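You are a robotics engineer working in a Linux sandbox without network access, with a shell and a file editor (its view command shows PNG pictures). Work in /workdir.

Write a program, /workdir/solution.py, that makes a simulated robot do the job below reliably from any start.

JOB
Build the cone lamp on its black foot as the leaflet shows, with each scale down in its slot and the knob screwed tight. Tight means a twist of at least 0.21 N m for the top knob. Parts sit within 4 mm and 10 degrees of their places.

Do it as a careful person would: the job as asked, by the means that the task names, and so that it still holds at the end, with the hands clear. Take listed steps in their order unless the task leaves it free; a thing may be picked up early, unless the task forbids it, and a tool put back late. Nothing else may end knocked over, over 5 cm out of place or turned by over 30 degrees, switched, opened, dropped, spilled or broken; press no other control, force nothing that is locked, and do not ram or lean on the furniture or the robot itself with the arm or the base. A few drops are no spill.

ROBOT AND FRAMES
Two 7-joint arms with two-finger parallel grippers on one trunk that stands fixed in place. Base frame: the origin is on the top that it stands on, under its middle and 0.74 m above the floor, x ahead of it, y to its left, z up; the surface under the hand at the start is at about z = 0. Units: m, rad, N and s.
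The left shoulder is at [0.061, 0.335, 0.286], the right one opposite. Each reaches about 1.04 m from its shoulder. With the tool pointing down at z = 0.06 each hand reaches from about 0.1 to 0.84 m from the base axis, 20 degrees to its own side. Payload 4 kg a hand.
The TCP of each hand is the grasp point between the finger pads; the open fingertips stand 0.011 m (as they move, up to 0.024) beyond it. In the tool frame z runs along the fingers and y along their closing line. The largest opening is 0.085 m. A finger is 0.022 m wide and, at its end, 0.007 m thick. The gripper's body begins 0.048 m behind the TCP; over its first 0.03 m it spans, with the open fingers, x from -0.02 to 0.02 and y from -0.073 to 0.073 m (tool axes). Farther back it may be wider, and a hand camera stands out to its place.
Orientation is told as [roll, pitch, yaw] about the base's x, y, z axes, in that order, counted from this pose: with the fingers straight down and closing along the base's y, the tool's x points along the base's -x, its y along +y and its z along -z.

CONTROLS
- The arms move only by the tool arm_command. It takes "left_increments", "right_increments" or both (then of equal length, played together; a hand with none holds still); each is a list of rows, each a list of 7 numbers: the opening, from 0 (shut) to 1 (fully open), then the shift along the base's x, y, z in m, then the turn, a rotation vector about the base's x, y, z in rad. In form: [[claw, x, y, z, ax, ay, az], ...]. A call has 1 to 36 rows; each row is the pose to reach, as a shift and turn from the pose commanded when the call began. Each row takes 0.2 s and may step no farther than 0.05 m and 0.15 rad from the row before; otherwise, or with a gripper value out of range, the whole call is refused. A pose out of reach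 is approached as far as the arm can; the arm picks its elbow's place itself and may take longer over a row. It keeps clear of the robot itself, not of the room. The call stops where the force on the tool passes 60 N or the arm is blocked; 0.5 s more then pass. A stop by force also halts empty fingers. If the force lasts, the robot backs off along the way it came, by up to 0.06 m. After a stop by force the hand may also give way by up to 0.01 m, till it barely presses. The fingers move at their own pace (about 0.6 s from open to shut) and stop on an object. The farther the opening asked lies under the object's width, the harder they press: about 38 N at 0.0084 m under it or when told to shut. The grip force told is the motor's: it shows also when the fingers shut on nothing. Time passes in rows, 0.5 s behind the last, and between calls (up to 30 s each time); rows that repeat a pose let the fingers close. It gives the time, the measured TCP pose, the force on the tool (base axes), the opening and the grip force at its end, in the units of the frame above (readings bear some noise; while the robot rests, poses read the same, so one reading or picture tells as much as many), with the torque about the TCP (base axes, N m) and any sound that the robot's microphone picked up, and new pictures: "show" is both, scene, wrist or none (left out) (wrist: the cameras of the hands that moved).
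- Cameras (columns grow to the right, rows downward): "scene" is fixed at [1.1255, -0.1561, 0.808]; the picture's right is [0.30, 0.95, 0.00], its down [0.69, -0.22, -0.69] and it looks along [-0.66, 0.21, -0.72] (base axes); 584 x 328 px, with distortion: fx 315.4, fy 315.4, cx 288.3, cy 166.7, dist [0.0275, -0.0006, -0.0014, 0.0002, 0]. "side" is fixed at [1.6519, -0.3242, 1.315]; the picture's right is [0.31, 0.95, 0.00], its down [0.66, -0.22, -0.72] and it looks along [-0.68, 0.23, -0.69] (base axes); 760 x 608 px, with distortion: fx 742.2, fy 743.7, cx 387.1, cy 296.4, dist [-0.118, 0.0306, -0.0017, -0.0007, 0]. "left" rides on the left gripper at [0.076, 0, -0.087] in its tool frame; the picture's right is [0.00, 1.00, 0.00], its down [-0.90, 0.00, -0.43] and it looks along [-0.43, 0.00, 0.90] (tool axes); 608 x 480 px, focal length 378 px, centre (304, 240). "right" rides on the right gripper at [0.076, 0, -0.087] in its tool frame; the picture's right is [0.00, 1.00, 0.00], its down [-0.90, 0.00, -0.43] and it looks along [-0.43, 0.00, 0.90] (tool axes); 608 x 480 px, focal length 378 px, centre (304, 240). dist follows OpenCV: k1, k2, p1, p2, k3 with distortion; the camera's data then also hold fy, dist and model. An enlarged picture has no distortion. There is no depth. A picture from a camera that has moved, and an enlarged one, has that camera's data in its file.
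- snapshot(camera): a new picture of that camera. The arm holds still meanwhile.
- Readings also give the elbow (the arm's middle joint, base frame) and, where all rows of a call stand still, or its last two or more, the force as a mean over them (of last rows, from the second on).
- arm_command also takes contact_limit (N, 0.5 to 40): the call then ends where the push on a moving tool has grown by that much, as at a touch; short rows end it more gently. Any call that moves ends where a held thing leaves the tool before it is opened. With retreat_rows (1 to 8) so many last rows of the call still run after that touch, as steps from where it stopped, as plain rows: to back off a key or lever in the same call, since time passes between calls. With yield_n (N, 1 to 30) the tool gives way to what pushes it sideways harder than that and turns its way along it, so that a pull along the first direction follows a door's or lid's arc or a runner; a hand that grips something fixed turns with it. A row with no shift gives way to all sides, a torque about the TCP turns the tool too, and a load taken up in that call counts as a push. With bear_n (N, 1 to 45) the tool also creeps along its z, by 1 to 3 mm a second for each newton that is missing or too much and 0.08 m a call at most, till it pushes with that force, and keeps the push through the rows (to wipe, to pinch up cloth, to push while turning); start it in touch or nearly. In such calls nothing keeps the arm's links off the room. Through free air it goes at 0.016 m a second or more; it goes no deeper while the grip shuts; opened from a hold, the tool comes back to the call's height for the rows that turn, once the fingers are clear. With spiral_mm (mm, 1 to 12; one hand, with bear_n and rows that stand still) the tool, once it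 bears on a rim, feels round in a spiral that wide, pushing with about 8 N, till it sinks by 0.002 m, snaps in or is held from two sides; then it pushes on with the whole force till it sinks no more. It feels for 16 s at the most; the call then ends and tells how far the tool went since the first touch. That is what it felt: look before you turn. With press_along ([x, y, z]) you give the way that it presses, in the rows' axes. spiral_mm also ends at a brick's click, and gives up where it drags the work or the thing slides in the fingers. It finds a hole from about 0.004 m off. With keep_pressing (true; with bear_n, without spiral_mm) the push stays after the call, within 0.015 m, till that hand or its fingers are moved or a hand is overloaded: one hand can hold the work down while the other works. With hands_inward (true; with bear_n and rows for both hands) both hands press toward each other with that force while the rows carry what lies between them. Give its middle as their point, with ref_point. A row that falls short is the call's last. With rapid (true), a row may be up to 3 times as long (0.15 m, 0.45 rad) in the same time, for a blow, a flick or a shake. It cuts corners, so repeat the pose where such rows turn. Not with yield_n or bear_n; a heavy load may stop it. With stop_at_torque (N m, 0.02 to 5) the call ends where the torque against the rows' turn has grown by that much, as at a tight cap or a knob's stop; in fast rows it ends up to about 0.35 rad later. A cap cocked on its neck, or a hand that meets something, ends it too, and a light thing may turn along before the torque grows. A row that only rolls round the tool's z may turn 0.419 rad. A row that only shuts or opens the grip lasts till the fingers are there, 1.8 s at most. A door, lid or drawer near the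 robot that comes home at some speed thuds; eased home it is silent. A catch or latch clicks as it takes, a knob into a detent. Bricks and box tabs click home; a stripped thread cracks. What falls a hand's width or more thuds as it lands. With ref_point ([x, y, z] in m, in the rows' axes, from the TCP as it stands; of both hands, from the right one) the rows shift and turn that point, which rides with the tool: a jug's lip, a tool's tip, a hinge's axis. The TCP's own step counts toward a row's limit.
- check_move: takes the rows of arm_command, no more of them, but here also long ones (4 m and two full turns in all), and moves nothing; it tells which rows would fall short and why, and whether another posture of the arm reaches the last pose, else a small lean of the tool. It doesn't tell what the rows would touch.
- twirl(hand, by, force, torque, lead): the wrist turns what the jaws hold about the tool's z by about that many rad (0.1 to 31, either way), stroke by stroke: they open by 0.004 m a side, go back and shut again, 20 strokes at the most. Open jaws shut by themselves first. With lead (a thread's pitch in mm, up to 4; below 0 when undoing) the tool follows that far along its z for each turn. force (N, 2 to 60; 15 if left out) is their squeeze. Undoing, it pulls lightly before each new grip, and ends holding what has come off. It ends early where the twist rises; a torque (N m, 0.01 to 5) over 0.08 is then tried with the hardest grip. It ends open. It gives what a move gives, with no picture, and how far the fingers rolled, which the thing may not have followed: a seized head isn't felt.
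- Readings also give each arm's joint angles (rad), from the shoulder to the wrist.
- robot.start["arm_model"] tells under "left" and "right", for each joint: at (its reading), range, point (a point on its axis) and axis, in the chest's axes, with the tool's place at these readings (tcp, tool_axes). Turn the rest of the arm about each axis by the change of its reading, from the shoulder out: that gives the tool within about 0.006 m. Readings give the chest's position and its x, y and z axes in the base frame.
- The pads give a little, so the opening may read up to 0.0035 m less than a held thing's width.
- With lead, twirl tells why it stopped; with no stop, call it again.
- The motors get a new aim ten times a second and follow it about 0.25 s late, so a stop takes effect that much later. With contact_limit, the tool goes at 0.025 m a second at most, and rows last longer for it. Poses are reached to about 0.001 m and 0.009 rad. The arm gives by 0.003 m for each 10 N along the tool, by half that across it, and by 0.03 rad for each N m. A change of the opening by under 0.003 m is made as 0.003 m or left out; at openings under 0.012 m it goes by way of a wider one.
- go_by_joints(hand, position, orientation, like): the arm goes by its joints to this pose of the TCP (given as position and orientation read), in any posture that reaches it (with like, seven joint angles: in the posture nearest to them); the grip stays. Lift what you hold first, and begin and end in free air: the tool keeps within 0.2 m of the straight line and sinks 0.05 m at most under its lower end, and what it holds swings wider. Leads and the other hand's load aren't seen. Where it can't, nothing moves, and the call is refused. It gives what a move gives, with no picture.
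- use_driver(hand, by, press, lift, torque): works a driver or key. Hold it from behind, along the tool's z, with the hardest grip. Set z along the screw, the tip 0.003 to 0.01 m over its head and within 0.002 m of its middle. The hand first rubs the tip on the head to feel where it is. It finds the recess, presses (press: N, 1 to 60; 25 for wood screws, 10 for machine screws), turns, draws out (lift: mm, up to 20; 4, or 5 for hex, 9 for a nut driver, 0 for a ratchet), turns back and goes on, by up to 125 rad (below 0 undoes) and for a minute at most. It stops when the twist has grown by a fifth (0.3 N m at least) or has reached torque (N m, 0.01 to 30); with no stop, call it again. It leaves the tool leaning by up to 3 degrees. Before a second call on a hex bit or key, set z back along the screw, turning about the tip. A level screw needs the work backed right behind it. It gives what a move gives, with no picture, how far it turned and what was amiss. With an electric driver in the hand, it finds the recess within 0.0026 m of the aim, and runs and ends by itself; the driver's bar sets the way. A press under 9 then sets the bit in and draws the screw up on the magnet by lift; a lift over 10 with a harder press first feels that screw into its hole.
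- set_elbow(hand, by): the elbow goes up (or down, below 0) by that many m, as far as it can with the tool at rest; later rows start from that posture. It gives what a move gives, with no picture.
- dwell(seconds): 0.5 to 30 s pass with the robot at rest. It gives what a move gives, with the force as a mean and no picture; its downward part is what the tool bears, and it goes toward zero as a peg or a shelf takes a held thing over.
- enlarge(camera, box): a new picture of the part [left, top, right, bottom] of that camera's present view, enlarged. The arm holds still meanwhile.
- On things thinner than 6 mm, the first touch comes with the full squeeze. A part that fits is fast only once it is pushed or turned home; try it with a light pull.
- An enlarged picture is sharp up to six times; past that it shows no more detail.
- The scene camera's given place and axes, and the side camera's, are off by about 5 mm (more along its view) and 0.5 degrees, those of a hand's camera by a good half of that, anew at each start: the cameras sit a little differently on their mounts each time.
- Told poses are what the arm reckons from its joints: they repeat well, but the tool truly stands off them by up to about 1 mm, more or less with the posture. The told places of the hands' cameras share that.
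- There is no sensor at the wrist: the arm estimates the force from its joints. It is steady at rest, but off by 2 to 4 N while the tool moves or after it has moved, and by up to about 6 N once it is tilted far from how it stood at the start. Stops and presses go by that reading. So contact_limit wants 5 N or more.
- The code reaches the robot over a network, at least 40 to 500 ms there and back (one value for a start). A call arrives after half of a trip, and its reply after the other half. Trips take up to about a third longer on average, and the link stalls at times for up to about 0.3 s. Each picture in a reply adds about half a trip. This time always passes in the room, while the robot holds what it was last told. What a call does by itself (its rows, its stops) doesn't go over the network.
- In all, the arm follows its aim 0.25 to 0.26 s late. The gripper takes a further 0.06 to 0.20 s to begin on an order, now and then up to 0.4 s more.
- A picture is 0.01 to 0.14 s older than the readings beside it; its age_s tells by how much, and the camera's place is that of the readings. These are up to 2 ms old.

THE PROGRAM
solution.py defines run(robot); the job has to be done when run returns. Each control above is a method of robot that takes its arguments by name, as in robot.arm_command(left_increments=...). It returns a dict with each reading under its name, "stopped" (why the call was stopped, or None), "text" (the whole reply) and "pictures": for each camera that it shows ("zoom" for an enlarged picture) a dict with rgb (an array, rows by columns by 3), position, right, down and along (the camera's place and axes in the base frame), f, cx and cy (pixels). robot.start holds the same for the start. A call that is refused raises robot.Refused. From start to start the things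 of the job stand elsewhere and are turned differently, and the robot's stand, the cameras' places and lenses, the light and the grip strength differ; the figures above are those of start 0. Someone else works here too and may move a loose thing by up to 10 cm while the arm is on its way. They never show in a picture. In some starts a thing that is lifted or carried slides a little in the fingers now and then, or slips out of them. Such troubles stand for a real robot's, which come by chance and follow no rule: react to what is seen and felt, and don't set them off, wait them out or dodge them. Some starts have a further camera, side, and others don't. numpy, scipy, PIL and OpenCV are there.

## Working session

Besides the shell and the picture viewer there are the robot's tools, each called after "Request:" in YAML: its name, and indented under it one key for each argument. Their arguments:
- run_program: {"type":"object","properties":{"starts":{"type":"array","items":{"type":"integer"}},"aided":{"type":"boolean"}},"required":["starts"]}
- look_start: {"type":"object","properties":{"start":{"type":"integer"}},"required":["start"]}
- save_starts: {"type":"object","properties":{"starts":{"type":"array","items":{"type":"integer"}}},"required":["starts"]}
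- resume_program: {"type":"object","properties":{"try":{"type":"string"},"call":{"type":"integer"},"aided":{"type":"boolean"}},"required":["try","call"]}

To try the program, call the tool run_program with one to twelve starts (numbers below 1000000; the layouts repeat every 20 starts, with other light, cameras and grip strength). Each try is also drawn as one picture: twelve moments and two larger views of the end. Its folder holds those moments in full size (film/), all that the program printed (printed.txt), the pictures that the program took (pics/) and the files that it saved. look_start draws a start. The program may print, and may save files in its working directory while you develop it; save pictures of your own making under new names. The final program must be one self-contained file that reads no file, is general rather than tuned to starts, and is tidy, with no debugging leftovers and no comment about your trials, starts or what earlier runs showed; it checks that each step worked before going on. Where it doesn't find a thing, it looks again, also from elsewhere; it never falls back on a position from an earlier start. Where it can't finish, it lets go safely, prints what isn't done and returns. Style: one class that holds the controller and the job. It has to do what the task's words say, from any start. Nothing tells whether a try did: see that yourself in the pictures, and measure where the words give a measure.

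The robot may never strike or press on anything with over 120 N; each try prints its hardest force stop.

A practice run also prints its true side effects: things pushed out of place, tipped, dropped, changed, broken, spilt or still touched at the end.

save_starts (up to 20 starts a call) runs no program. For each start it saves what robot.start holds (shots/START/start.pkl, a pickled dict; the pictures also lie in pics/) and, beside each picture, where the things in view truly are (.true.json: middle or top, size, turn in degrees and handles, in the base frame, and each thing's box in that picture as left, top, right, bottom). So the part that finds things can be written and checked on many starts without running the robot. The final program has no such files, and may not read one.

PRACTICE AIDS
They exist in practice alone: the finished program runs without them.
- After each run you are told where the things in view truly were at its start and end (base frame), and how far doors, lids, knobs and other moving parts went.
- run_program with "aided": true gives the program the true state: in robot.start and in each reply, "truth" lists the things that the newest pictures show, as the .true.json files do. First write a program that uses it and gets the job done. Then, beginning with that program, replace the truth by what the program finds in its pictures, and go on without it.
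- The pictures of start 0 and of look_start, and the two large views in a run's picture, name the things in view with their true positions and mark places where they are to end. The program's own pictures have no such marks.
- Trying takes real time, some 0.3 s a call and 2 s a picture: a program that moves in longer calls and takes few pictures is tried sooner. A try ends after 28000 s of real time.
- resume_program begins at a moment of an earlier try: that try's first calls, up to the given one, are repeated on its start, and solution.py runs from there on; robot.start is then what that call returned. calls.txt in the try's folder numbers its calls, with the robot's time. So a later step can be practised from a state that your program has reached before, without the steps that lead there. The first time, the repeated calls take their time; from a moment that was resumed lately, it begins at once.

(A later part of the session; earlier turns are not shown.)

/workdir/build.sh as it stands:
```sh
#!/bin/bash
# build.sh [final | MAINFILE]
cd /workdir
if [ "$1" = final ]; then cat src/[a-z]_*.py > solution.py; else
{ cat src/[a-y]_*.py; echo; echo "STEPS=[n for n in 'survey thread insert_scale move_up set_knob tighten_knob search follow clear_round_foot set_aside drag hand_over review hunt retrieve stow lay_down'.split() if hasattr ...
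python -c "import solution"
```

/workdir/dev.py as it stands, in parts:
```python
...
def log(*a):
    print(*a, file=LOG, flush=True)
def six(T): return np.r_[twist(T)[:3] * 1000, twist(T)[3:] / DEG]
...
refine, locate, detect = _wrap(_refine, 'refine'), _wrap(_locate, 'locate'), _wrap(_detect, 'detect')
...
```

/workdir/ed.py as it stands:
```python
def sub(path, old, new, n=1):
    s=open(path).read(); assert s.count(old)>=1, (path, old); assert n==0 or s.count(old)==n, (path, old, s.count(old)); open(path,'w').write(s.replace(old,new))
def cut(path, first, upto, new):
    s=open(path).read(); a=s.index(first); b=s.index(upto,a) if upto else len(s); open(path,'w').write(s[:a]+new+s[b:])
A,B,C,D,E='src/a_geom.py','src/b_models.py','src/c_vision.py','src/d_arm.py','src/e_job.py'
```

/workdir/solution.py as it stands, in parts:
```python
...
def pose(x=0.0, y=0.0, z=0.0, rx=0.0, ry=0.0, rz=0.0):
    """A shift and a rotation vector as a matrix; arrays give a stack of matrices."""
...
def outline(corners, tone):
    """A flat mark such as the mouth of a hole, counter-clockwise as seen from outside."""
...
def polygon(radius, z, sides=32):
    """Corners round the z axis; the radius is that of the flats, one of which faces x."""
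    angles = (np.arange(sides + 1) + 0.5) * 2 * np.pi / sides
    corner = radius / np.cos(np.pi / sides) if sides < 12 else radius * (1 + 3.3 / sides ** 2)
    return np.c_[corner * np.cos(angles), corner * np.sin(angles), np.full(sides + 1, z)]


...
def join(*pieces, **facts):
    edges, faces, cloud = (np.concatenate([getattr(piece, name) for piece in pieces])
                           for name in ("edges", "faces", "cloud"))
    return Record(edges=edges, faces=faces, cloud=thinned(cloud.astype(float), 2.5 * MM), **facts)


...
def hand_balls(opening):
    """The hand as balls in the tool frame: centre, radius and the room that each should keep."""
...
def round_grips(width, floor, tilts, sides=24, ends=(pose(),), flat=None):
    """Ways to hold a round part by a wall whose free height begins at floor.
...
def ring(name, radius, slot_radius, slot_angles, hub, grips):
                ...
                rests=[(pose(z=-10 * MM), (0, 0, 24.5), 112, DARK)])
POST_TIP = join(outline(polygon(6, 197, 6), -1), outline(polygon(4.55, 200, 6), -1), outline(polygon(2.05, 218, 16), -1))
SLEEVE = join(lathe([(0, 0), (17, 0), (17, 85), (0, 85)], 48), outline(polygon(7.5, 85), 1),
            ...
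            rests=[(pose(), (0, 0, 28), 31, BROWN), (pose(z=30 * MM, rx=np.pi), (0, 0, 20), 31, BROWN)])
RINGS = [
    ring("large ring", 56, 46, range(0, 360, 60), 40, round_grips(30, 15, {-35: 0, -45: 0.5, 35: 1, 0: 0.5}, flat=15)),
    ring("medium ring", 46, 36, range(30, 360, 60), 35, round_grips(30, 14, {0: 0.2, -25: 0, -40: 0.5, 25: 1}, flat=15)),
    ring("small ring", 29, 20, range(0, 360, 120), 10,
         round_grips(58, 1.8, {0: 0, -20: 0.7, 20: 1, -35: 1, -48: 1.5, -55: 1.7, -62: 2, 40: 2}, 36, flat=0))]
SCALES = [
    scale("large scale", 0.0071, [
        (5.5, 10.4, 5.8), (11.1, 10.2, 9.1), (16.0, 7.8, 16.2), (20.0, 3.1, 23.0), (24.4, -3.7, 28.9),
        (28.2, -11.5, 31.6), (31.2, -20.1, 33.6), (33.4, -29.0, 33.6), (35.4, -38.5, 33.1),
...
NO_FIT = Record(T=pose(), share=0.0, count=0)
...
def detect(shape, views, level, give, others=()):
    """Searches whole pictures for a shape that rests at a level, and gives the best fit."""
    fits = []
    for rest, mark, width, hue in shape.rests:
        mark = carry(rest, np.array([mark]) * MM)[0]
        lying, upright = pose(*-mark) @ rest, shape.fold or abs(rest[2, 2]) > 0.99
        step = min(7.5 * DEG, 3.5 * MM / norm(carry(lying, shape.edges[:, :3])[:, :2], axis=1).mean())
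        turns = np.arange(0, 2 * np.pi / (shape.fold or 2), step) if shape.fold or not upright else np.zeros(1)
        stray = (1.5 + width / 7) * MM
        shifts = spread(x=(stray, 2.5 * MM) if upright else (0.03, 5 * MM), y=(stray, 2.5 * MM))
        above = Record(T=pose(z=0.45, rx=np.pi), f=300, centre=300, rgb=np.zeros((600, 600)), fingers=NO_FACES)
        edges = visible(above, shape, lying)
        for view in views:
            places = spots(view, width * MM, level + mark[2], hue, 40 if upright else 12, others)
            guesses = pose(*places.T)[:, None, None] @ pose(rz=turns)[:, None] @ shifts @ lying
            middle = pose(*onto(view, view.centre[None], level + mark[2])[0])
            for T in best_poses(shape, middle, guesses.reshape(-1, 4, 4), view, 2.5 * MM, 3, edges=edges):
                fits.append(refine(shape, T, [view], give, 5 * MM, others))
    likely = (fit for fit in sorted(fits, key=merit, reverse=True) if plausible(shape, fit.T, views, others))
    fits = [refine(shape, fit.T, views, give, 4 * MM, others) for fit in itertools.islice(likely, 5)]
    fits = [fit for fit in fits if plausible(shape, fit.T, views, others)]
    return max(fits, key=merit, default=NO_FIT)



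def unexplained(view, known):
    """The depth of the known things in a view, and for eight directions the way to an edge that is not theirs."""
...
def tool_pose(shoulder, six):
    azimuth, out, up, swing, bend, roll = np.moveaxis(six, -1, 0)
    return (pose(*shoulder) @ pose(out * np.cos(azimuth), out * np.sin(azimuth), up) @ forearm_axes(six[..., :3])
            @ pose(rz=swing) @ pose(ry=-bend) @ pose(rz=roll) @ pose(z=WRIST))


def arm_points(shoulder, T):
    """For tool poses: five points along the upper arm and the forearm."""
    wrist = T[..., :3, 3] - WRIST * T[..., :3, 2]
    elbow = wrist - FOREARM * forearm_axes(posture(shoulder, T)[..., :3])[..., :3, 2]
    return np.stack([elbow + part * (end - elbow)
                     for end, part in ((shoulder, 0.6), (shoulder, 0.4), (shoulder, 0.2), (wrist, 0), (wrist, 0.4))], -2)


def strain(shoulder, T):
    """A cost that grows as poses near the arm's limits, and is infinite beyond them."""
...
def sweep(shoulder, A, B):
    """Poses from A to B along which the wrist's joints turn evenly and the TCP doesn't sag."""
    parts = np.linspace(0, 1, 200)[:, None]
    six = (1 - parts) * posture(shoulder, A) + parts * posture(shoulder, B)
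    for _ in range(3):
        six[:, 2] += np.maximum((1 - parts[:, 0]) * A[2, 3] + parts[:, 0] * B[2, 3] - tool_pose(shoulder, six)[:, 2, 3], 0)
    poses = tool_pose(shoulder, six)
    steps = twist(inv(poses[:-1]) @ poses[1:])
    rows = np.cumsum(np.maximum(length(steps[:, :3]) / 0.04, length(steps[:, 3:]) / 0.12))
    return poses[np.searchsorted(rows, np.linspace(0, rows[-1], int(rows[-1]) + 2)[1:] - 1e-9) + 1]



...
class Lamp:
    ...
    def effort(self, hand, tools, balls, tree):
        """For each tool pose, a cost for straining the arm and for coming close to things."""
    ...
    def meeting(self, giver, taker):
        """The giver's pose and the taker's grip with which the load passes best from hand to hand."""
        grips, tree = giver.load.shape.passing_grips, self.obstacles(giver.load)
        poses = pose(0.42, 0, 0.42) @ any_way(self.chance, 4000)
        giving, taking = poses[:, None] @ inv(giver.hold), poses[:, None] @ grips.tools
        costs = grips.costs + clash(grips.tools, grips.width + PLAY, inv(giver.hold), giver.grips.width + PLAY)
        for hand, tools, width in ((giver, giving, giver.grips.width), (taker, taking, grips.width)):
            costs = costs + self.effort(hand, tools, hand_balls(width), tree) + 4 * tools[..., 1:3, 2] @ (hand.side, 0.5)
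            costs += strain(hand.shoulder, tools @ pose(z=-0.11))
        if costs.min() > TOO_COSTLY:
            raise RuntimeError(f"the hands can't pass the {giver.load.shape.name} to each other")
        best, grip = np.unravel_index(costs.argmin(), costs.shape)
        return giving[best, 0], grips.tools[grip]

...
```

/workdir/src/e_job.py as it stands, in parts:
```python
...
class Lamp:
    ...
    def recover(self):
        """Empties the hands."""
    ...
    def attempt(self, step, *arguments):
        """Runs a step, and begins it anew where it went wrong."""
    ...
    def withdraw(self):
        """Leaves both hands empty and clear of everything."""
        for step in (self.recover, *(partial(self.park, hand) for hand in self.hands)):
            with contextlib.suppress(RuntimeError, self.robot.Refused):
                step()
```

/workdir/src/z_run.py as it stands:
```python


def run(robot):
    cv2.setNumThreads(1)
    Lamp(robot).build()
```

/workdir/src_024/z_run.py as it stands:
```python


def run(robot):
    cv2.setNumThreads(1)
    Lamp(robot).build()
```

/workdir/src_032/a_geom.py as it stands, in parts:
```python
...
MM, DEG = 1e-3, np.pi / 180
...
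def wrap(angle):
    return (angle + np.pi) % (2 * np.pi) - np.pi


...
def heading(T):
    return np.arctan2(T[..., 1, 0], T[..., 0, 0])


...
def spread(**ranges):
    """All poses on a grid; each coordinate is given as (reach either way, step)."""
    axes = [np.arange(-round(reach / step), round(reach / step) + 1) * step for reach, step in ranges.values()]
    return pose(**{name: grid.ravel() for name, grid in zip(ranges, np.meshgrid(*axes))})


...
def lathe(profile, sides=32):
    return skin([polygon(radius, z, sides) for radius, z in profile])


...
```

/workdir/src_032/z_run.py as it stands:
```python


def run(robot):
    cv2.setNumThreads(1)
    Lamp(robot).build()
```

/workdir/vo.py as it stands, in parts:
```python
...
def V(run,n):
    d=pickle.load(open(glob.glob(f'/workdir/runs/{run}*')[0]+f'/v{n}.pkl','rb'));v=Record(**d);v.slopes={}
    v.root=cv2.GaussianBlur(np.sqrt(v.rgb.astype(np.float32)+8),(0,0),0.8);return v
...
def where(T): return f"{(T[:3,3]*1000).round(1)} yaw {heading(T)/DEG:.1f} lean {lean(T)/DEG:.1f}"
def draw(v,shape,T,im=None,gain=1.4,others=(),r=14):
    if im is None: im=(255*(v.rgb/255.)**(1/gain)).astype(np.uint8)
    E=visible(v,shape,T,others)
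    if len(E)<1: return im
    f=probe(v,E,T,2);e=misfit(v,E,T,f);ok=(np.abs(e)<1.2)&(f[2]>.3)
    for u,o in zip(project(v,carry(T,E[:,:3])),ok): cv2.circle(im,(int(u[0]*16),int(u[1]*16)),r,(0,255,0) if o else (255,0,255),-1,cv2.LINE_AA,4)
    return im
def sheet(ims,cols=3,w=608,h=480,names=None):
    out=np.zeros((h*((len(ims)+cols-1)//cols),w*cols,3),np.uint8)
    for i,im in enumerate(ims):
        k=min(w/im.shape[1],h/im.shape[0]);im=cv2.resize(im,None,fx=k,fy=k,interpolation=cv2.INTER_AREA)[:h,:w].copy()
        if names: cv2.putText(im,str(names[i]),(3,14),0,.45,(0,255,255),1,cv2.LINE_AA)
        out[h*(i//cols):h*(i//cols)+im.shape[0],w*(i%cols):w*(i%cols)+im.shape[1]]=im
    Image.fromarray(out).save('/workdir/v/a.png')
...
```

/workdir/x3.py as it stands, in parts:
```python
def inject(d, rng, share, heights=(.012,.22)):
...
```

```bash
cd /workdir && cat > e10.py <<'E'
from ed import *
sub(B,'''POST_TIP = join(outline(polygon(6, 197, 6), -1), outline(polygon(4.55, 200, 6), -1), outline(polygon(2.05, 218, 16), -1))''','''POST_TIP = join(*(outline(polygon(*size), -1) for size in ((6, 197, 6), (4.55, 200, 6), (2.05, 218, 16))))''')
cut(B,'RINGS = [','SCALES = [','''RINGS = [
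    ring("large ring", 56, 46, range(0, 360, 60), 40,
         round_grips(30, 15, {-35: 0, -45: 0.5, 35: 1, 0: 0.5}, flat=15)),
    ring("medium ring", 46, 36, range(30, 360, 60), 35,
         round_grips(30, 14, {0: 0.2, -25: 0, -40: 0.5, 25: 1}, flat=15)),
    ring("small ring", 29, 20, range(0, 360, 120), 10,
         round_grips(58, 1.8, {0: 0, -20: 0.7, 20: 1, -35: 1, -48: 1.5, -55: 1.7, -62: 2, 40: 2}, 36, flat=0))]
''')
sub(D,'''    return np.stack([elbow + part * (end - elbow)
                     for end, part in ((shoulder, 0.6), (shoulder, 0.4), (shoulder, 0.2), (wrist, 0), (wrist, 0.4))], -2)''','''    stops = (shoulder, 0.6), (shoulder, 0.4), (shoulder, 0.2), (wrist, 0), (wrist, 0.4)
    return np.stack([elbow + part * (end - elbow) for end, part in stops], -2)''')
sub(D,'''    for _ in range(3):
        six[:, 2] += np.maximum((1 - parts[:, 0]) * A[2, 3] + parts[:, 0] * B[2, 3] - tool_pose(shoulder, six)[:, 2, 3], 0)''','''    for _ in range(3):
        six[:, 2] += np.maximum(np.linspace(A[2, 3], B[2, 3], len(six)) - tool_pose(shoulder, six)[:, 2, 3], 0)''')
sub(C,'default=NO_FIT)\n\n\n\ndef unexplained','default=NO_FIT)\n\n\ndef unexplained')
sub(E,'''            costs = costs + self.effort(hand, tools, hand_balls(width), tree) + 4 * tools[..., 1:3, 2] @ (hand.side, 0.5)
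            costs += strain(hand.shoulder, tools @ pose(z=-0.11))''','''            costs = costs + self.effort(hand, tools, hand_balls(width), tree)
            costs += strain(hand.shoulder, tools @ pose(z=-0.11)) + 4 * tools[..., 1:3, 2] @ (hand.side, 0.5)''')
for f in (B,C,D,E,'src/z_run.py'):
    s=open(f).read(); open(f,'w').write('\n\n'+s.strip('\n')+'\n')
s=open(A).read(); open(A,'w').write(s.strip('\n')+'\n')
E
python e10.py; ./build.sh final; awk 'length>120{print FILENAME": "FNR": "length}' src/*.py; python -m pyflakes solution.py; python -m pycodestyle --max-line-length=120 solution.py | head
```

```text
python3.13: No module named pyflakes
python3.13: No module named pycodestyle
```

```bash
cd /tmp/bash_jobs.1000/5697263a1560; tail -20 stdout; cat stderr
```

```text
-0.16 ..............................|                              |                              |...                           |............XXXXXX............
-0.14    .      ................... |                              |  .                           | X..    X.XXXXXXdd............|....X  .....XXXXXX............
-0.12    .      ..................  |         ..         ........  |         ..X       .......... | XX.    XXXXXX   .............|....X  ......XXXXX............
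-0.10            ..     ..........  |         ..         ........  |         X.         ......... | X..    XXXX       ...........|X...X  XX...XX   X............
-0.08    .      ..       .........  |         .           .......  |         .X         ......... | X..    XXXX       ...........|X..XX  X.XXXX     X...........
-0.06    .      ..       .......... |         d           .......  |  X      X           ........ | X..    XXX         ..........|X...X  X.XXX       X..........
-0.04    .      ..       .......... |         d           .......  |  X      X           ........ | X..    XXX         ..........|X..XX  X.XXX       ...........
-0.02    .      ..       .........  |         .           .......  |         .           ........ | X..    XXX         ..........|X..XX  XXXXX       X..........
-0.00            .       .........  |         .           .......  |         dd         ......... | X..    XXdd       ...........| ..XX  X.XXXX     XX..........
 0.02    .      ...     ..........  |         ..          .......  |         ..         ......... | X..    Xddd       ...........|X...X  ....XX.   XX...........
 0.04    .      ................... |         ..         ........  |  X      d..       .......... | X..    dddd..   .............| ..XX  ........X..............
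 0.06    .      ................... |         .         .........  |  X      d....   ............ | d..    Xddd..................|X...X  .......................
 0.08    .      ..................  |              ..............  |         .    ............... | d.d    ......................|X....  .......................
 0.10              ...............  |               .............  |              ............... | d..    ..   .................| ....  .......................
 0.12    .      .  ...............  |               .............  |              ............... | ...    ..   .................| ....  .... ..................
 0.14    .      ..................  |  .            .............. |  .           ............... | ...    ..   .................|.....  .......................
 0.16 ..............................|  .           ............... | ...    ..   .................|..............................|..............................
 0.18 ..............................| ....   ......................|..............................|...........................ddd|..............................
 0.20 ..............................|..............................|..............................|..............................|..............................
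 0.22 ..............................|..............................|..............................|..............................|..............................

real	13m6.649s
user	25m19.386s
sys	0m20.482s
```

```bash
cd /workdir && sed -e '/^def MAIN/,$d' -e "s/first=part.origin is None.*/part.drops=getattr(part,'drops',0)+1; first=part.drops<=(4 if part is d.knob else 2) and part.shape is not SCALES[0] and not d.hands[0].load and not d.hands[1].load/" x3.py > x5.py && cat >> x5.py <<'E'
def MAIN(d):
    d.attempt(d.survey); d.attempt(d.clear_round_foot)
    inject(d,np.random.default_rng(int(abs(d.knob.T[0,3])*1e6)),1,(.05,.22))
    builtins.print('.')
    global print
    print=lambda *a,**k: builtins.print(*a,**k) if 'file' in k else log('  SAY',*a)
    for part in (d.sleeve,*d.rings,d.knob):
        try: d.attempt(d.set_knob) if part is d.knob else d.attempt(d.thread,part)
        except RuntimeError as e:
            log('GIVEUP',e); builtins.print('giveup',e); d.recover()
            if part is d.sleeve: return
    d.withdraw()
E
./build.sh x5.py
```

```text
(no output)
```

Request:
run_program:
  starts: [64,66,67,69,70,72]

```text
start 64: the program ran to its end; ended at 735 s after 392 calls; force stops 0; side effects: lamp medium ring was dropped, not set down; lamp sleeve was dropped, not set down; lamp large ring was dropped, not set down; picture: runs/036_start64/film.png
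truly, at the start (base frame, m): light sleeve middle [0.601, 0.028, 0.052], turned 135.0 degrees; large lamp ring middle [0.679, -0.038, 0.029], turned 123.0 degrees; large veneer scale middle [0.743, -0.135, 0.069], turned 135.0 degrees; large veneer scale middle [0.673, -0.206, 0.069], turned 135.0 degrees; large veneer scale middle [0.602, -0.277, 0.069], turned 135.0 degrees; large veneer scale middle [0.791, -0.183, 0.069], turned -45.0 degrees; large veneer scale middle [0.72, -0.253, 0.069], turned -45.0 degrees; large veneer scale middle [0.65, -0.324, 0.069], turned -45.0 degrees; medium lamp ring middle [0.52, -0.158, 0.027], turned -97.0 degrees; medium veneer scale middle [0.28, 0.328, 0.078], turned 135.0 degrees; medium veneer scale middle [0.209, 0.258, 0.078], turned 135.0 degrees; medium veneer scale middle [0.138, 0.187, 0.078], turned 135.0 degrees; medium veneer scale middle [0.335, 0.273, 0.078], turned -45.0 degrees; medium veneer scale middle [0.265, 0.202, 0.078], turned -45.0 degrees; medium veneer scale middle [0.194, 0.131, 0.078], turned -45.0 degrees; small lamp ring middle [0.565, 0.117, 0.014], turned -59.0 degrees
truly, at the end (base frame, m): light sleeve middle [0.438, -0.029, 0.072], turned -26.0 degrees; large lamp ring middle [0.439, -0.028, 0.134], turned 75.0 degrees; large veneer scale middle [0.743, -0.135, 0.069], turned 135.0 degrees; large veneer scale middle [0.673, -0.206, 0.069], turned 135.0 degrees; large veneer scale middle [0.602, -0.277, 0.069], turned 135.0 degrees; large veneer scale middle [0.791, -0.183, 0.069], turned -45.0 degrees; large veneer scale middle [0.72, -0.253, 0.069], turned -45.0 degrees; large veneer scale middle [0.65, -0.324, 0.069], turned -45.0 degrees; medium lamp ring middle [0.439, -0.028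, 0.172], turned -165.0 degrees; medium veneer scale middle [0.28, 0.328, 0.078], turned 135.0 degrees; medium veneer scale middle [0.209, 0.258, 0.078], turned 135.0 degrees; medium veneer scale middle [0.138, 0.187, 0.078], turned 135.0 degrees; medium veneer scale middle [0.335, 0.273, 0.078], turned -45.0 degrees; medium veneer scale middle [0.265, 0.202, 0.078], turned -45.0 degrees; medium veneer scale middle [0.194, 0.131, 0.078], turned -45.0 degrees; small lamp ring middle [0.439, -0.028, 0.194], turned 15.0 degrees
.
giveup the knob slipped out of the fingers

start 66: the program ran to its end; ended at 214 s after 106 calls; force stops 0; side effects: none; picture: runs/036_start66/film.png
truly, at the start (base frame, m): light sleeve middle [0.725, 0.06, 0.016], turned 138.0 degrees; large lamp ring middle [0.651, -0.064, 0.029], turned 135.0 degrees; large veneer scale middle [0.743, -0.135, 0.069], turned 135.0 degrees; large veneer scale middle [0.673, -0.206, 0.069], turned 135.0 degrees; large veneer scale middle [0.602, -0.277, 0.069], turned 135.0 degrees; large veneer scale middle [0.791, -0.183, 0.069], turned -45.0 degrees; large veneer scale middle [0.72, -0.254, 0.069], turned -45.0 degrees; large veneer scale middle [0.65, -0.324, 0.069], turned -45.0 degrees; medium lamp ring middle [0.493, -0.172, 0.027], turned 93.0 degrees; medium veneer scale middle [0.28, 0.328, 0.078], turned 135.0 degrees; medium veneer scale middle [0.209, 0.258, 0.078], turned 135.0 degrees; medium veneer scale middle [0.138, 0.187, 0.078], turned 135.0 degrees; medium veneer scale middle [0.335, 0.273, 0.078], turned -45.0 degrees; medium veneer scale middle [0.265, 0.202, 0.078], turned -45.0 degrees; medium veneer scale middle [0.194, 0.131, 0.078], turned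 -45.0 degrees; small lamp ring middle [0.561, 0.024, 0.014], turned 68.0 degrees
truly, at the end (base frame, m): light sleeve middle [0.69, -0.136, 0.026], turned 132.0 degrees; large lamp ring middle [0.647, -0.064, 0.029], turned 134.0 degrees; large veneer scale middle [0.746, -0.138, 0.068], turned 135.0 degrees; large veneer scale middle [0.673, -0.206, 0.069], turned 135.0 degrees; large veneer scale middle [0.602, -0.277, 0.069], turned 135.0 degrees; large veneer scale middle [0.791, -0.183, 0.069], turned -45.0 degrees; large veneer scale middle [0.72, -0.254, 0.069], turned -45.0 degrees; large veneer scale middle [0.65, -0.324, 0.069], turned -45.0 degrees; medium lamp ring middle [0.493, -0.172, 0.027], turned 93.0 degrees; medium veneer scale middle [0.28, 0.328, 0.078], turned 135.0 degrees; medium veneer scale middle [0.209, 0.258, 0.078], turned 135.0 degrees; medium veneer scale middle [0.138, 0.187, 0.078], turned 135.0 degrees; medium veneer scale middle [0.335, 0.273, 0.078], turned -45.0 degrees; medium veneer scale middle [0.265, 0.202, 0.078], turned -45.0 degrees; medium veneer scale middle [0.194, 0.131, 0.078], turned -45.0 degrees; small lamp ring middle [0.561, 0.024, 0.014], turned 68.0 degrees
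.
giveup there is no way to bring the sleeve to its place

start 67: the program ran to its end; ended at 606 s after 361 calls; force stops 0; side effects: lamp medium ring was dropped, not set down; lamp sleeve was dropped, not set down; lamp large ring was dropped, not set down; picture: runs/036_start67/film.png
truly, at the start (base frame, m): light sleeve middle [0.479, 0.223, 0.052], turned -56.0 degrees; large lamp ring middle [0.625, -0.112, 0.029], turned -37.0 degrees; large veneer scale middle [0.743, -0.135, 0.069], turned 135.0 degrees; large veneer scale middle [0.673, -0.206, 0.069], turned 135.0 degrees; large veneer scale middle [0.602, -0.277, 0.069], turned 135.0 degrees; large veneer scale middle [0.791, -0.183, 0.069], turned -45.0 degrees; large veneer scale middle [0.72, -0.253, 0.069], turned -45.0 degrees; large veneer scale middle [0.65, -0.324, 0.069], turned -45.0 degrees; medium lamp ring middle [0.504, -0.189, 0.027], turned 150.0 degrees; medium veneer scale middle [0.28, 0.328, 0.078], turned 135.0 degrees; medium veneer scale middle [0.209, 0.258, 0.078], turned 135.0 degrees; medium veneer scale middle [0.138, 0.187, 0.078], turned 135.0 degrees; medium veneer scale middle [0.335, 0.273, 0.078], turned -45.0 degrees; medium veneer scale middle [0.265, 0.202, 0.078], turned -45.0 degrees; medium veneer scale middle [0.194, 0.131, 0.078], turned -45.0 degrees; small lamp ring middle [0.556, 0.055, 0.014], turned -167.0 degrees
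truly, at the end (base frame, m): light sleeve middle [0.439, -0.028, 0.072], turned -102.0 degrees; large lamp ring middle [0.439, -0.028, 0.134], turned 15.0 degrees; large veneer scale middle [0.743, -0.135, 0.069], turned 135.0 degrees; large veneer scale middle [0.673, -0.206, 0.069], turned 135.0 degrees; large veneer scale middle [0.602, -0.277, 0.069], turned 135.0 degrees; large veneer scale middle [0.791, -0.183, 0.069], turned -45.0 degrees; large veneer scale middle [0.72, -0.253, 0.069], turned -45.0 degrees; large veneer scale middle [0.65, -0.324, 0.069], turned -45.0 degrees; medium lamp ring middle [0.439, -0.028, 0.172], turned 75.0 degrees; medium veneer scale middle [0.28, 0.328, 0.078], turned 135.0 degrees; medium veneer scale middle [0.209, 0.258, 0.078], turned 135.0 degrees; medium veneer scale middle [0.138, 0.187, 0.078], turned 135.0 degrees; medium veneer scale middle [0.335, 0.273, 0.078], turned -45.0 degrees; medium veneer scale middle [0.265, 0.202, 0.078], turned -45.0 degrees; medium veneer scale middle [0.194, 0.131, 0.078], turned -45.0 degrees; small lamp ring middle [0.439, -0.028, 0.194], turned 135.0 degrees
.
giveup there is no way to bring the knob to its place

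start 69: the program ran to its end; ended at 1153 s after 719 calls; force stops 0; side effects: none; picture: runs/036_start69/film.png
truly, at the start (base frame, m): light sleeve middle [0.468, 0.113, 0.052], turned 123.0 degrees; large lamp ring middle [0.653, -0.095, 0.029], turned -133.0 degrees; large veneer scale middle [0.743, -0.135, 0.069], turned 135.0 degrees; large veneer scale middle [0.673, -0.206, 0.069], turned 135.0 degrees; large veneer scale middle [0.602, -0.277, 0.069], turned 135.0 degrees; large veneer scale middle [0.791, -0.183, 0.069], turned -45.0 degrees; large veneer scale middle [0.72, -0.254, 0.069], turned -45.0 degrees; large veneer scale middle [0.65, -0.324, 0.069], turned -45.0 degrees; medium lamp ring middle [0.499, -0.18, 0.027], turned -86.0 degrees; medium veneer scale middle [0.28, 0.328, 0.078], turned 135.0 degrees; medium veneer scale middle [0.209, 0.258, 0.078], turned 135.0 degrees; medium veneer scale middle [0.138, 0.187, 0.078], turned 135.0 degrees; medium veneer scale middle [0.335, 0.273, 0.078], turned -45.0 degrees; medium veneer scale middle [0.265, 0.202, 0.078], turned -45.0 degrees; medium veneer scale middle [0.194, 0.131, 0.078], turned -45.0 degrees; small lamp ring middle [0.548, 0.069, 0.014], turned 135.0 degrees
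truly, at the end (base frame, m): light sleeve middle [0.439, -0.028, 0.072], turned 47.0 degrees; large lamp ring middle [0.439, -0.028, 0.134], turned -165.0 degrees; large veneer scale middle [0.743, -0.135, 0.069], turned 135.0 degrees; large veneer scale middle [0.673, -0.206, 0.069], turned 135.0 degrees; large veneer scale middle [0.602, -0.277, 0.069], turned 135.0 degrees; large veneer scale middle [0.791, -0.183, 0.069], turned -45.0 degrees; large veneer scale middle [0.72, -0.254, 0.069], turned -45.0 degrees; large veneer scale middle [0.65, -0.324, 0.069], turned -45.0 degrees; medium lamp ring middle [0.439, -0.028, 0.172], turned -165.0 degrees; medium veneer scale middle [0.28, 0.328, 0.078], turned 135.0 degrees; medium veneer scale middle [0.209, 0.258, 0.078], turned 135.0 degrees; medium veneer scale middle [0.138, 0.187, 0.078], turned 135.0 degrees; medium veneer scale middle [0.335, 0.273, 0.078], turned -45.0 degrees; medium veneer scale middle [0.265, 0.202, 0.078], turned -45.0 degrees; medium veneer scale middle [0.194, 0.131, 0.078], turned -45.0 degrees; small lamp ring middle [0.439, -0.028, 0.194], turned -105.0 degrees
.
giveup the knob could not be taken

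start 70: the program ran to its end; ended at 1588 s after 924 calls; force stops 0; side effects: none; picture: runs/036_start70/film.png
truly, at the start (base frame, m): light sleeve middle [0.543, 0.033, 0.052], turned 27.0 degrees; large lamp ring middle [0.651, -0.064, 0.029], turned 135.0 degrees; large veneer scale middle [0.743, -0.135, 0.069], turned 135.0 degrees; large veneer scale middle [0.673, -0.206, 0.069], turned 135.0 degrees; large veneer scale middle [0.602, -0.277, 0.069], turned 135.0 degrees; large veneer scale middle [0.791, -0.183, 0.069], turned -45.0 degrees; large veneer scale middle [0.72, -0.253, 0.069], turned -45.0 degrees; large veneer scale middle [0.65, -0.324, 0.069], turned -45.0 degrees; medium lamp ring middle [0.511, -0.172, 0.027], turned 36.0 degrees; medium veneer scale middle [0.28, 0.328, 0.078], turned 135.0 degrees; medium veneer scale middle [0.209, 0.258, 0.078], turned 135.0 degrees; medium veneer scale middle [0.138, 0.187, 0.078], turned 135.0 degrees; medium veneer scale middle [0.335, 0.273, 0.078], turned -45.0 degrees; medium veneer scale middle [0.265, 0.202, 0.078], turned -45.0 degrees; medium veneer scale middle [0.194, 0.131, 0.078], turned -45.0 degrees; small lamp ring middle [0.602, 0.124, 0.011], turned 139.0 degrees
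truly, at the end (base frame, m): light sleeve middle [0.438, -0.028, 0.072], turned 12.0 degrees; large lamp ring middle [0.438, -0.028, 0.134], turned -166.0 degrees; large veneer scale middle [0.743, -0.135, 0.069], turned 135.0 degrees; large veneer scale middle [0.673, -0.206, 0.069], turned 135.0 degrees; large veneer scale middle [0.602, -0.277, 0.069], turned 135.0 degrees; large veneer scale middle [0.791, -0.183, 0.069], turned -45.0 degrees; large veneer scale middle [0.72, -0.253, 0.069], turned -45.0 degrees; large veneer scale middle [0.65, -0.324, 0.069], turned -45.0 degrees; medium lamp ring middle [0.438, -0.028, 0.172], turned 135.0 degrees; medium veneer scale middle [0.28, 0.328, 0.078], turned 135.0 degrees; medium veneer scale middle [0.209, 0.258, 0.078], turned 135.0 degrees; medium veneer scale middle [0.138, 0.187, 0.078], turned 135.0 degrees; medium veneer scale middle [0.335, 0.273, 0.078], turned -45.0 degrees; medium veneer scale middle [0.264, 0.202, 0.078], turned -45.0 degrees; medium veneer scale middle [0.194, 0.131, 0.078], turned -45.0 degrees; small lamp ring middle [0.438, -0.028, 0.194], turned 135.0 degrees
.
giveup the knob could not be taken

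start 72: the program ran to its end; ended at 944 s after 386 calls; force stops 0; side effects: lamp sleeve on the floor; picture: runs/036_start72/film.png
truly, at the start (base frame, m): light sleeve middle [0.599, 0.026, 0.052], turned -148.0 degrees; large lamp ring middle [0.65, -0.081, 0.029], turned 117.0 degrees; large veneer scale middle [0.708, -0.17, 0.069], turned 135.0 degrees; large veneer scale middle [0.637, -0.241, 0.069], turned 135.0 degrees; large veneer scale middle [0.567, -0.312, 0.069], turned 135.0 degrees; large veneer scale middle [0.756, -0.218, 0.069], turned -45.0 degrees; large veneer scale middle [0.685, -0.289, 0.069], turned -45.0 degrees; large veneer scale middle [0.614, -0.36, 0.069], turned -45.0 degrees; medium lamp ring middle [0.547, -0.176, 0.027], turned -60.0 degrees; medium veneer scale middle [0.244, 0.293, 0.078], turned 135.0 degrees; medium veneer scale middle [0.174, 0.222, 0.078], turned 135.0 degrees; medium veneer scale middle [0.103, 0.151, 0.078], turned 135.0 degrees; medium veneer scale middle [0.3, 0.238, 0.078], turned -45.0 degrees; medium veneer scale middle [0.229, 0.167, 0.078], turned -45.0 degrees; medium veneer scale middle [0.158, 0.096, 0.078], turned -45.0 degrees; small lamp ring middle [0.513, 0.046, 0.014], turned 135.0 degrees
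truly, at the end (base frame, m): light sleeve middle [0.372, 0.699, -0.723], turned 10.0 degrees; large lamp ring middle [0.65, -0.081, 0.029], turned 117.0 degrees; large veneer scale middle [0.708, -0.17, 0.069], turned 135.0 degrees; large veneer scale middle [0.637, -0.241, 0.069], turned 135.0 degrees; large veneer scale middle [0.567, -0.312, 0.069], turned 135.0 degrees; large veneer scale middle [0.756, -0.218, 0.069], turned -45.0 degrees; large veneer scale middle [0.685, -0.289, 0.069], turned -45.0 degrees; large veneer scale middle [0.614, -0.36, 0.069], turned -45.0 degrees; medium lamp ring middle [0.547, -0.176, 0.027], turned -60.0 degrees; medium veneer scale middle [0.244, 0.293, 0.078], turned 135.0 degrees; medium veneer scale middle [0.174, 0.222, 0.078], turned 135.0 degrees; medium veneer scale middle [0.103, 0.151, 0.078], turned 135.0 degrees; medium veneer scale middle [0.3, 0.238, 0.078], turned -45.0 degrees; medium veneer scale middle [0.229, 0.167, 0.078], turned -45.0 degrees; medium veneer scale middle [0.158, 0.096, 0.078], turned -45.0 degrees; small lamp ring middle [0.513, 0.046, 0.014], turned 135.0 degrees
.
giveup the sleeve was not found
```

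```bash
cd /workdir; for s in 64 67 69 70; do echo == $s; sed -n '/^set_knob/,$p' runs/036_start$s/log.txt | grep -E "DROP|SAY|detect|tumbled|locate knob|grip|GIVEUP|hand_over|set_aside|feel.*False" | sed -E 's/ +/ /g; s/ [FM] \[.*//; s/knob //' | cut -c1-100 | head -27; done
```

```text
== 64
 locate v42 [ 2.6 1. 2. 3.1 -4.5 10.5] share 0.73 n 124
 locate v43 [-0. 0.1 -0.3 0.1 0.1 0.1] share 0.74 n 125
 grip True w 31.3 f 24.2
DROP 212 [468.8 142.2 222.9] yaw 15.9 lean 0.3
 SAY Trying again: the slipped out of the fingers.
 locate v44 [ 3. -2.3 -6.7 -0.2 0.4 -5. ] share 0.03 n 123
 detect v45 [218.5 140.6 5. ] yaw 13.1 lean 4.5 share 0.34 n 115
 detect v47 [203.7 141.9 -11.1] yaw 10.5 lean 8.0 share 0.43 n 186
 detect v49 [203.7 141.9 -11.1] yaw 10.5 lean 8.0 share 0.43 n 186
 tumbled v53 [438. 92. 41.] [ -48. 1. -178.] weight 0.57 share 0.71 n 609
 detect v54 [216. 139.8 5.7] yaw 12.9 lean 2.3 share 0.46 n 95
 detect v56 [203.5 144.6 37.5] yaw 6.2 lean 177.5 share 0.41 n 184
 detect v58 [203.5 144.6 37.5] yaw 6.2 lean 177.5 share 0.41 n 184
 tumbled v62 [438. 92. 42.] [ 83. -2. 180.] weight 0.57 share 0.71 n 622
 SAY Trying again: there is no way to bring the to its place.
set_aside #351 t=649 cpu=51
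hand_over #351 t=649 cpu=51
 locate v63 [-0. 0.7 -2.9 0.8 -1.8 1.3] share 0.58 n 150
 grip True w 16.7 f 24.1
DROP 236 [438.9 92.3 280.1] yaw 81.7 lean 179.0
 SAY Trying again: the slipped out of the fingers.
set_aside #362 t=679 cpu=52
hand_over #362 t=679 cpu=52
 locate v64 [ 4.7 4.6 3.1 0.2 -0.8 1.8] share 0.01 n 150
 detect v65 [478.9 191.5 34.1] yaw -2.2 lean 178.8 share 0.87 n 135
 locate v66 [ 0.5 3.7 -10.2 1.1 -0.1 5.3] share 0.54 n 156
 locate v67 [-0.5 -0.7 0.2 -0. -0.7 1.5] share 0.66 n 150
== 67
 locate v46 [-0.7 0.8 1.5 1.8 0.6 -2.3] share 0.78 n 125
 grip True w 31.2 f 34.0
DROP 133 [698.2 25.4 133.8] yaw -5.0 lean 8.2
 SAY Trying again: the slipped out of the fingers.
 locate v47 [-5.1 6.6 0.4 -0. 0. -2.8] share 0.07 n 126
 detect v48 [721.5 25.6 -10.3] yaw 0.4 lean 6.0 share 0.98 n 114
 locate v49 [ 1.8 -0.3 -9. -0.3 3.5 1.3] share 0.35 n 126
 detect v50 [722. 25.6 -11.7] yaw 3.5 lean 6.6 share 0.99 n 112
 locate v51 [-5. -1.9 -9.7 4.2 7.2 -1.4] share 0.49 n 127
 detect v52 [721.3 26.7 -9.7] yaw 23.5 lean 5.5 share 0.97 n 114
 SAY Trying again: there is no way to bring the to its place.
 locate v53 [ -3.8 -3. -12.9 3.7 4.8 1.3] share 0.49 n 126
 detect v54 [721.7 25.7 -10.7] yaw 2.0 lean 6.3 share 0.98 n 114
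 SAY Trying again: there is no way to bring the to its place.
 locate v55 [-1.6 -0.9 -8.5 2.6 1.6 0.3] share 0.35 n 125
 detect v56 [721.9 25.8 -10.7] yaw 2.8 lean 6.4 share 0.99 n 114
 locate v57 [-2.1 -0.3 -8.4 3.8 2. -0.5] share 0.38 n 127
 detect v58 [721.9 26.1 -11.5] yaw 24.6 lean 6.4 share 0.99 n 114
 locate v59 [-1.7 1.4 -8.8 -0.2 5.8 0.3] share 0.33 n 126
 detect v60 [721.9 25.2 -11.9] yaw 17.8 lean 6.5 share 0.98 n 112
 locate v61 [ -4.3 -2.3 -10.6 4.9 5.1 6.8] share 0.52 n 127
 detect v62 [722.2 25.7 -13.2] yaw 1.8 lean 6.7 share 0.99 n 112
 SAY Trying again: there is no way to bring the to its place.
 locate v63 [-3. -0.6 -6.9 4.5 3.4 0.6] share 0.35 n 126
 detect v64 [722. 25.6 -11.7] yaw 6.9 lean 6.5 share 0.98 n 112
 locate v65 [ 0. -1.2 -0.3 4.7 -2.6 -3.5] share 0.26 n 114
 detect v66 [721.5 25.8 -10.8] yaw 1.6 lean 6.3 share 0.99 n 114
== 69
 locate v61 [-0.4 1. 0.4 -0.1 -0. 0.2] share 0.70 n 123
 grip True w 31.2 f 34.6
DROP 212 [ 594.7 -183.5 222.6] yaw -44.7 lean 0.3
 SAY Trying again: the slipped out of the fingers.
 locate v62 [-3.1 6.9 -2.4 0.2 0.5 0.3] share 0.01 n 119
 detect v63 [ 522.2 -123.1 -10.4] yaw 29.9 lean 6.9 share 0.71 n 118
 detect v64 [0. 0. 0.] yaw 0.0 lean 0.0 share 0.00 n 0
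 detect v66 [ 518.8 -118.5 -2.3] yaw 7.2 lean 2.3 share 0.41 n 343
 detect v68 [ 518.2 -118.6 -2. ] yaw 5.0 lean 2.2 share 0.35 n 590
 tumbled v72 [ 506. -106. 15.] [136. -69. 1.] weight 0.47 share 0.61 n 478
 SAY Trying again: there is no way to bring the to its place.
 locate v73 [ 2.8 -0.4 0.3 -1.3 -1.8 0.3] share 0.59 n 145
 grip True w 31.2 f 33.4
DROP 213 [ 505.4 -104.9 231.2] yaw 137.1 lean 70.9
 SAY Trying again: the slipped out of the fingers.
 locate v74 [ 7.8 0. -6. 0.2 0.3 -0.4] share 0.00 n 143
 detect v75 [525.5 -58.5 36.6] yaw 12.4 lean 168.9 share 0.27 n 153
 detect v77 [525.1 -64.3 -3.5] yaw 12.0 lean 1.9 share 0.44 n 323
 detect v79 [525.8 -67.7 -5. ] yaw -3.7 lean 8.1 share 0.48 n 579
 locate v80 [ 3.6 2.3 1.5 -3.7 -1.9 -8. ] share 0.20 n 110
 detect v81 [529.4 -61.5 36.3] yaw 15.5 lean 177.1 share 0.27 n 129
 detect v83 [525.4 -64. -3. ] yaw 16.8 lean 2.9 share 0.43 n 320
 detect v85 [525.6 -67. -5. ] yaw 10.7 lean 7.1 share 0.46 n 573
 locate v86 [-5.9 -5.9 7.1 1.7 -0.2 7.5] share 0.11 n 133
 detect v87 [0. 0. 0.] yaw 0.0 lean 0.0 share 0.00 n 0
 detect v89 [524.4 -65.4 -2.4] yaw 15.3 lean 0.6 share 0.42 n 305
 detect v91 [525.5 -66.3 -5. ] yaw -0.4 lean 6.4 share 0.45 n 571
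== 70
 locate v40 [ 0.3 -1.6 1.5 -4.7 1.2 -7.4] share 0.71 n 119
 grip True w 31.2 f 36.9
DROP 101 [487.7 88.1 111.3] yaw -5.2 lean 0.4
 SAY Trying again: the slipped out of the fingers.
 locate v41 [-3.4 2.5 -6.5 0.3 -0.2 -2.1] share 0.02 n 123
 detect v42 [444.8 136.6 9.1] yaw 0.1 lean 3.5 share 0.37 n 114
 detect v44 [445.7 135.8 -0.2] yaw 13.5 lean 1.0 share 0.43 n 349
 detect v46 [445.7 136.5 -1. ] yaw 21.0 lean 0.8 share 0.48 n 467
 locate v47 [ 3.5 -2.8 2.1 0.7 -1.5 -0.6] share 0.20 n 100
 detect v48 [444.4 138.5 9. ] yaw 10.2 lean 0.3 share 0.48 n 76
 detect v50 [445.7 136.7 -1.3] yaw -2.9 lean 2.3 share 0.48 n 325
 detect v52 [446. 137.4 -2. ] yaw -3.6 lean 3.0 share 0.48 n 431
 locate v53 [-0.2 -0.7 1.5 -0.5 -0. 2.3] share 0.13 n 78
 detect v54 [444.6 138.3 11.1] yaw 11.5 lean 0.3 share 0.49 n 76
 detect v56 [445.5 137.1 -2.7] yaw -5.2 lean 1.6 share 0.46 n 306
 detect v58 [445.9 137.3 -2.6] yaw 7.8 lean 2.6 share 0.48 n 431
 locate v59 [-1.1 -1.9 -6.3 -0.1 0.1 -5.4] share 0.08 n 86
 detect v60 [444.6 137.6 8.3] yaw 12.3 lean 0.6 share 0.48 n 78
 detect v62 [445.8 136.7 -2.1] yaw -2.6 lean 2.4 share 0.48 n 322
 detect v64 [445.7 137.3 -2.6] yaw -4.2 lean 2.6 share 0.49 n 433
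 locate v65 [-0.4 -0.6 2.1 -0.6 0.3 2.8] share 0.13 n 82
 detect v66 [444.9 138.1 10.5] yaw -3.9 lean 0.5 share 0.47 n 76
 detect v68 [446. 136.2 -1. ] yaw -4.0 lean 2.8 share 0.49 n 328
 detect v70 [446.1 137.3 -2.5] yaw -6.4 lean 3.1 share 0.48 n 433
 locate v71 [-1.6 0.3 4. -0.2 -0.5 -0.4] share 0.11 n 76
 detect v72 [444.5 137.6 7.7] yaw 11.0 lean 0.3 share 0.48 n 78
 detect v74 [445.6 137.2 -1.8] yaw -4.6 lean 1.8 share 0.49 n 310
```

```bash
cd /workdir && python - <<'E'
from vo import *
L=[(67,49),(67,51),(69,73),(69,80),(70,47),(70,53),(64,63),(64,66)]
sheet([V(f'036_start{s}',n).rgb for s,n in L],4,280,220,L)
E
```

```text
(no output)
```

View /workdir/v/a.png

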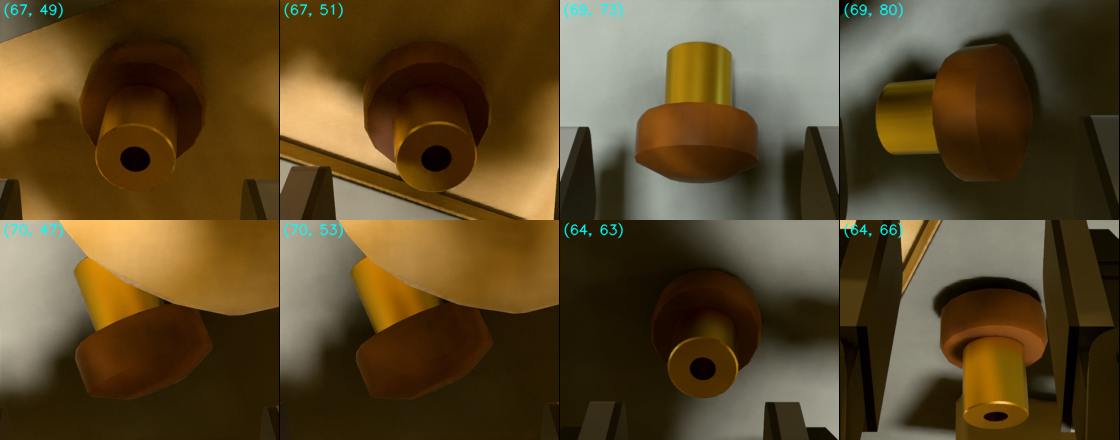

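```bash
cd /workdir && cat > t23.py <<'E'
from vo import *
def make(p): return join(lathe([(0, 0), (9, 0), (9, 21)]), lathe([(0, 21), (15.8, 21), (15.8, 30), (p[0],p[1]), (0, p[1])], 16))
v=V('036_start69',73); T=[T for n,T in v.things if n=='knob'][0]
v2=V('036_start69',80); T2=[T for n,T in v2.things if n=='knob'][0]
S=make((7,34)); g=(.01,.01,.01,.2,.2,.2)
T=refine(S,T,[v],g,4*MM).T
rest=pose(z=18.5*MM,ry=72*DEG); rest=pose(-24*MM)@rest
G=(pose(*T2[:2,3])@spread(x=(.015,.002),y=(.015,.002),rz=(np.pi,.1))@rest)
T2=max((locate(S,G0,[v2],G[np.abs(wrap(heading(G)-heading(G0)))<.3],g,2*MM) for G0 in pose(*T2[:2,3],rz=np.arange(12)*.52)@rest),key=merit).T
print(where(T),where(T2))
for p in ((15.7,30.01),(5,34),(6,34),(7,34),(8,34),(9,34),(7,33),(7,35)):
    print(p,[round(refine(make(p),t,[w],g,2*MM).share,2) for t,w in ((T,v),(T2,v2))])
sheet([draw(v,S,T),draw(v2,S,T2)],2,400,320)
E
python t23.py
```

```text
[ 505.7 -105.    17.9] yaw 138.7 lean 70.9 [508.9 -74.1  17.8] yaw 30.0 lean 67.2
(15.7, 30.01) [np.float64(0.57), np.float64(0.47)]
(5, 34) [np.float64(0.57), np.float64(0.47)]
(6, 34) [np.float64(0.56), np.float64(0.47)]
(7, 34) [np.float64(0.64), np.float64(0.47)]
(8, 34) [np.float64(0.68), np.float64(0.5)]
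(9, 34) [np.float64(0.6), np.float64(0.43)]
(7, 33) [np.float64(0.57), np.float64(0.47)]
(7, 35) [np.float64(0.54), np.float64(0.44)]
```

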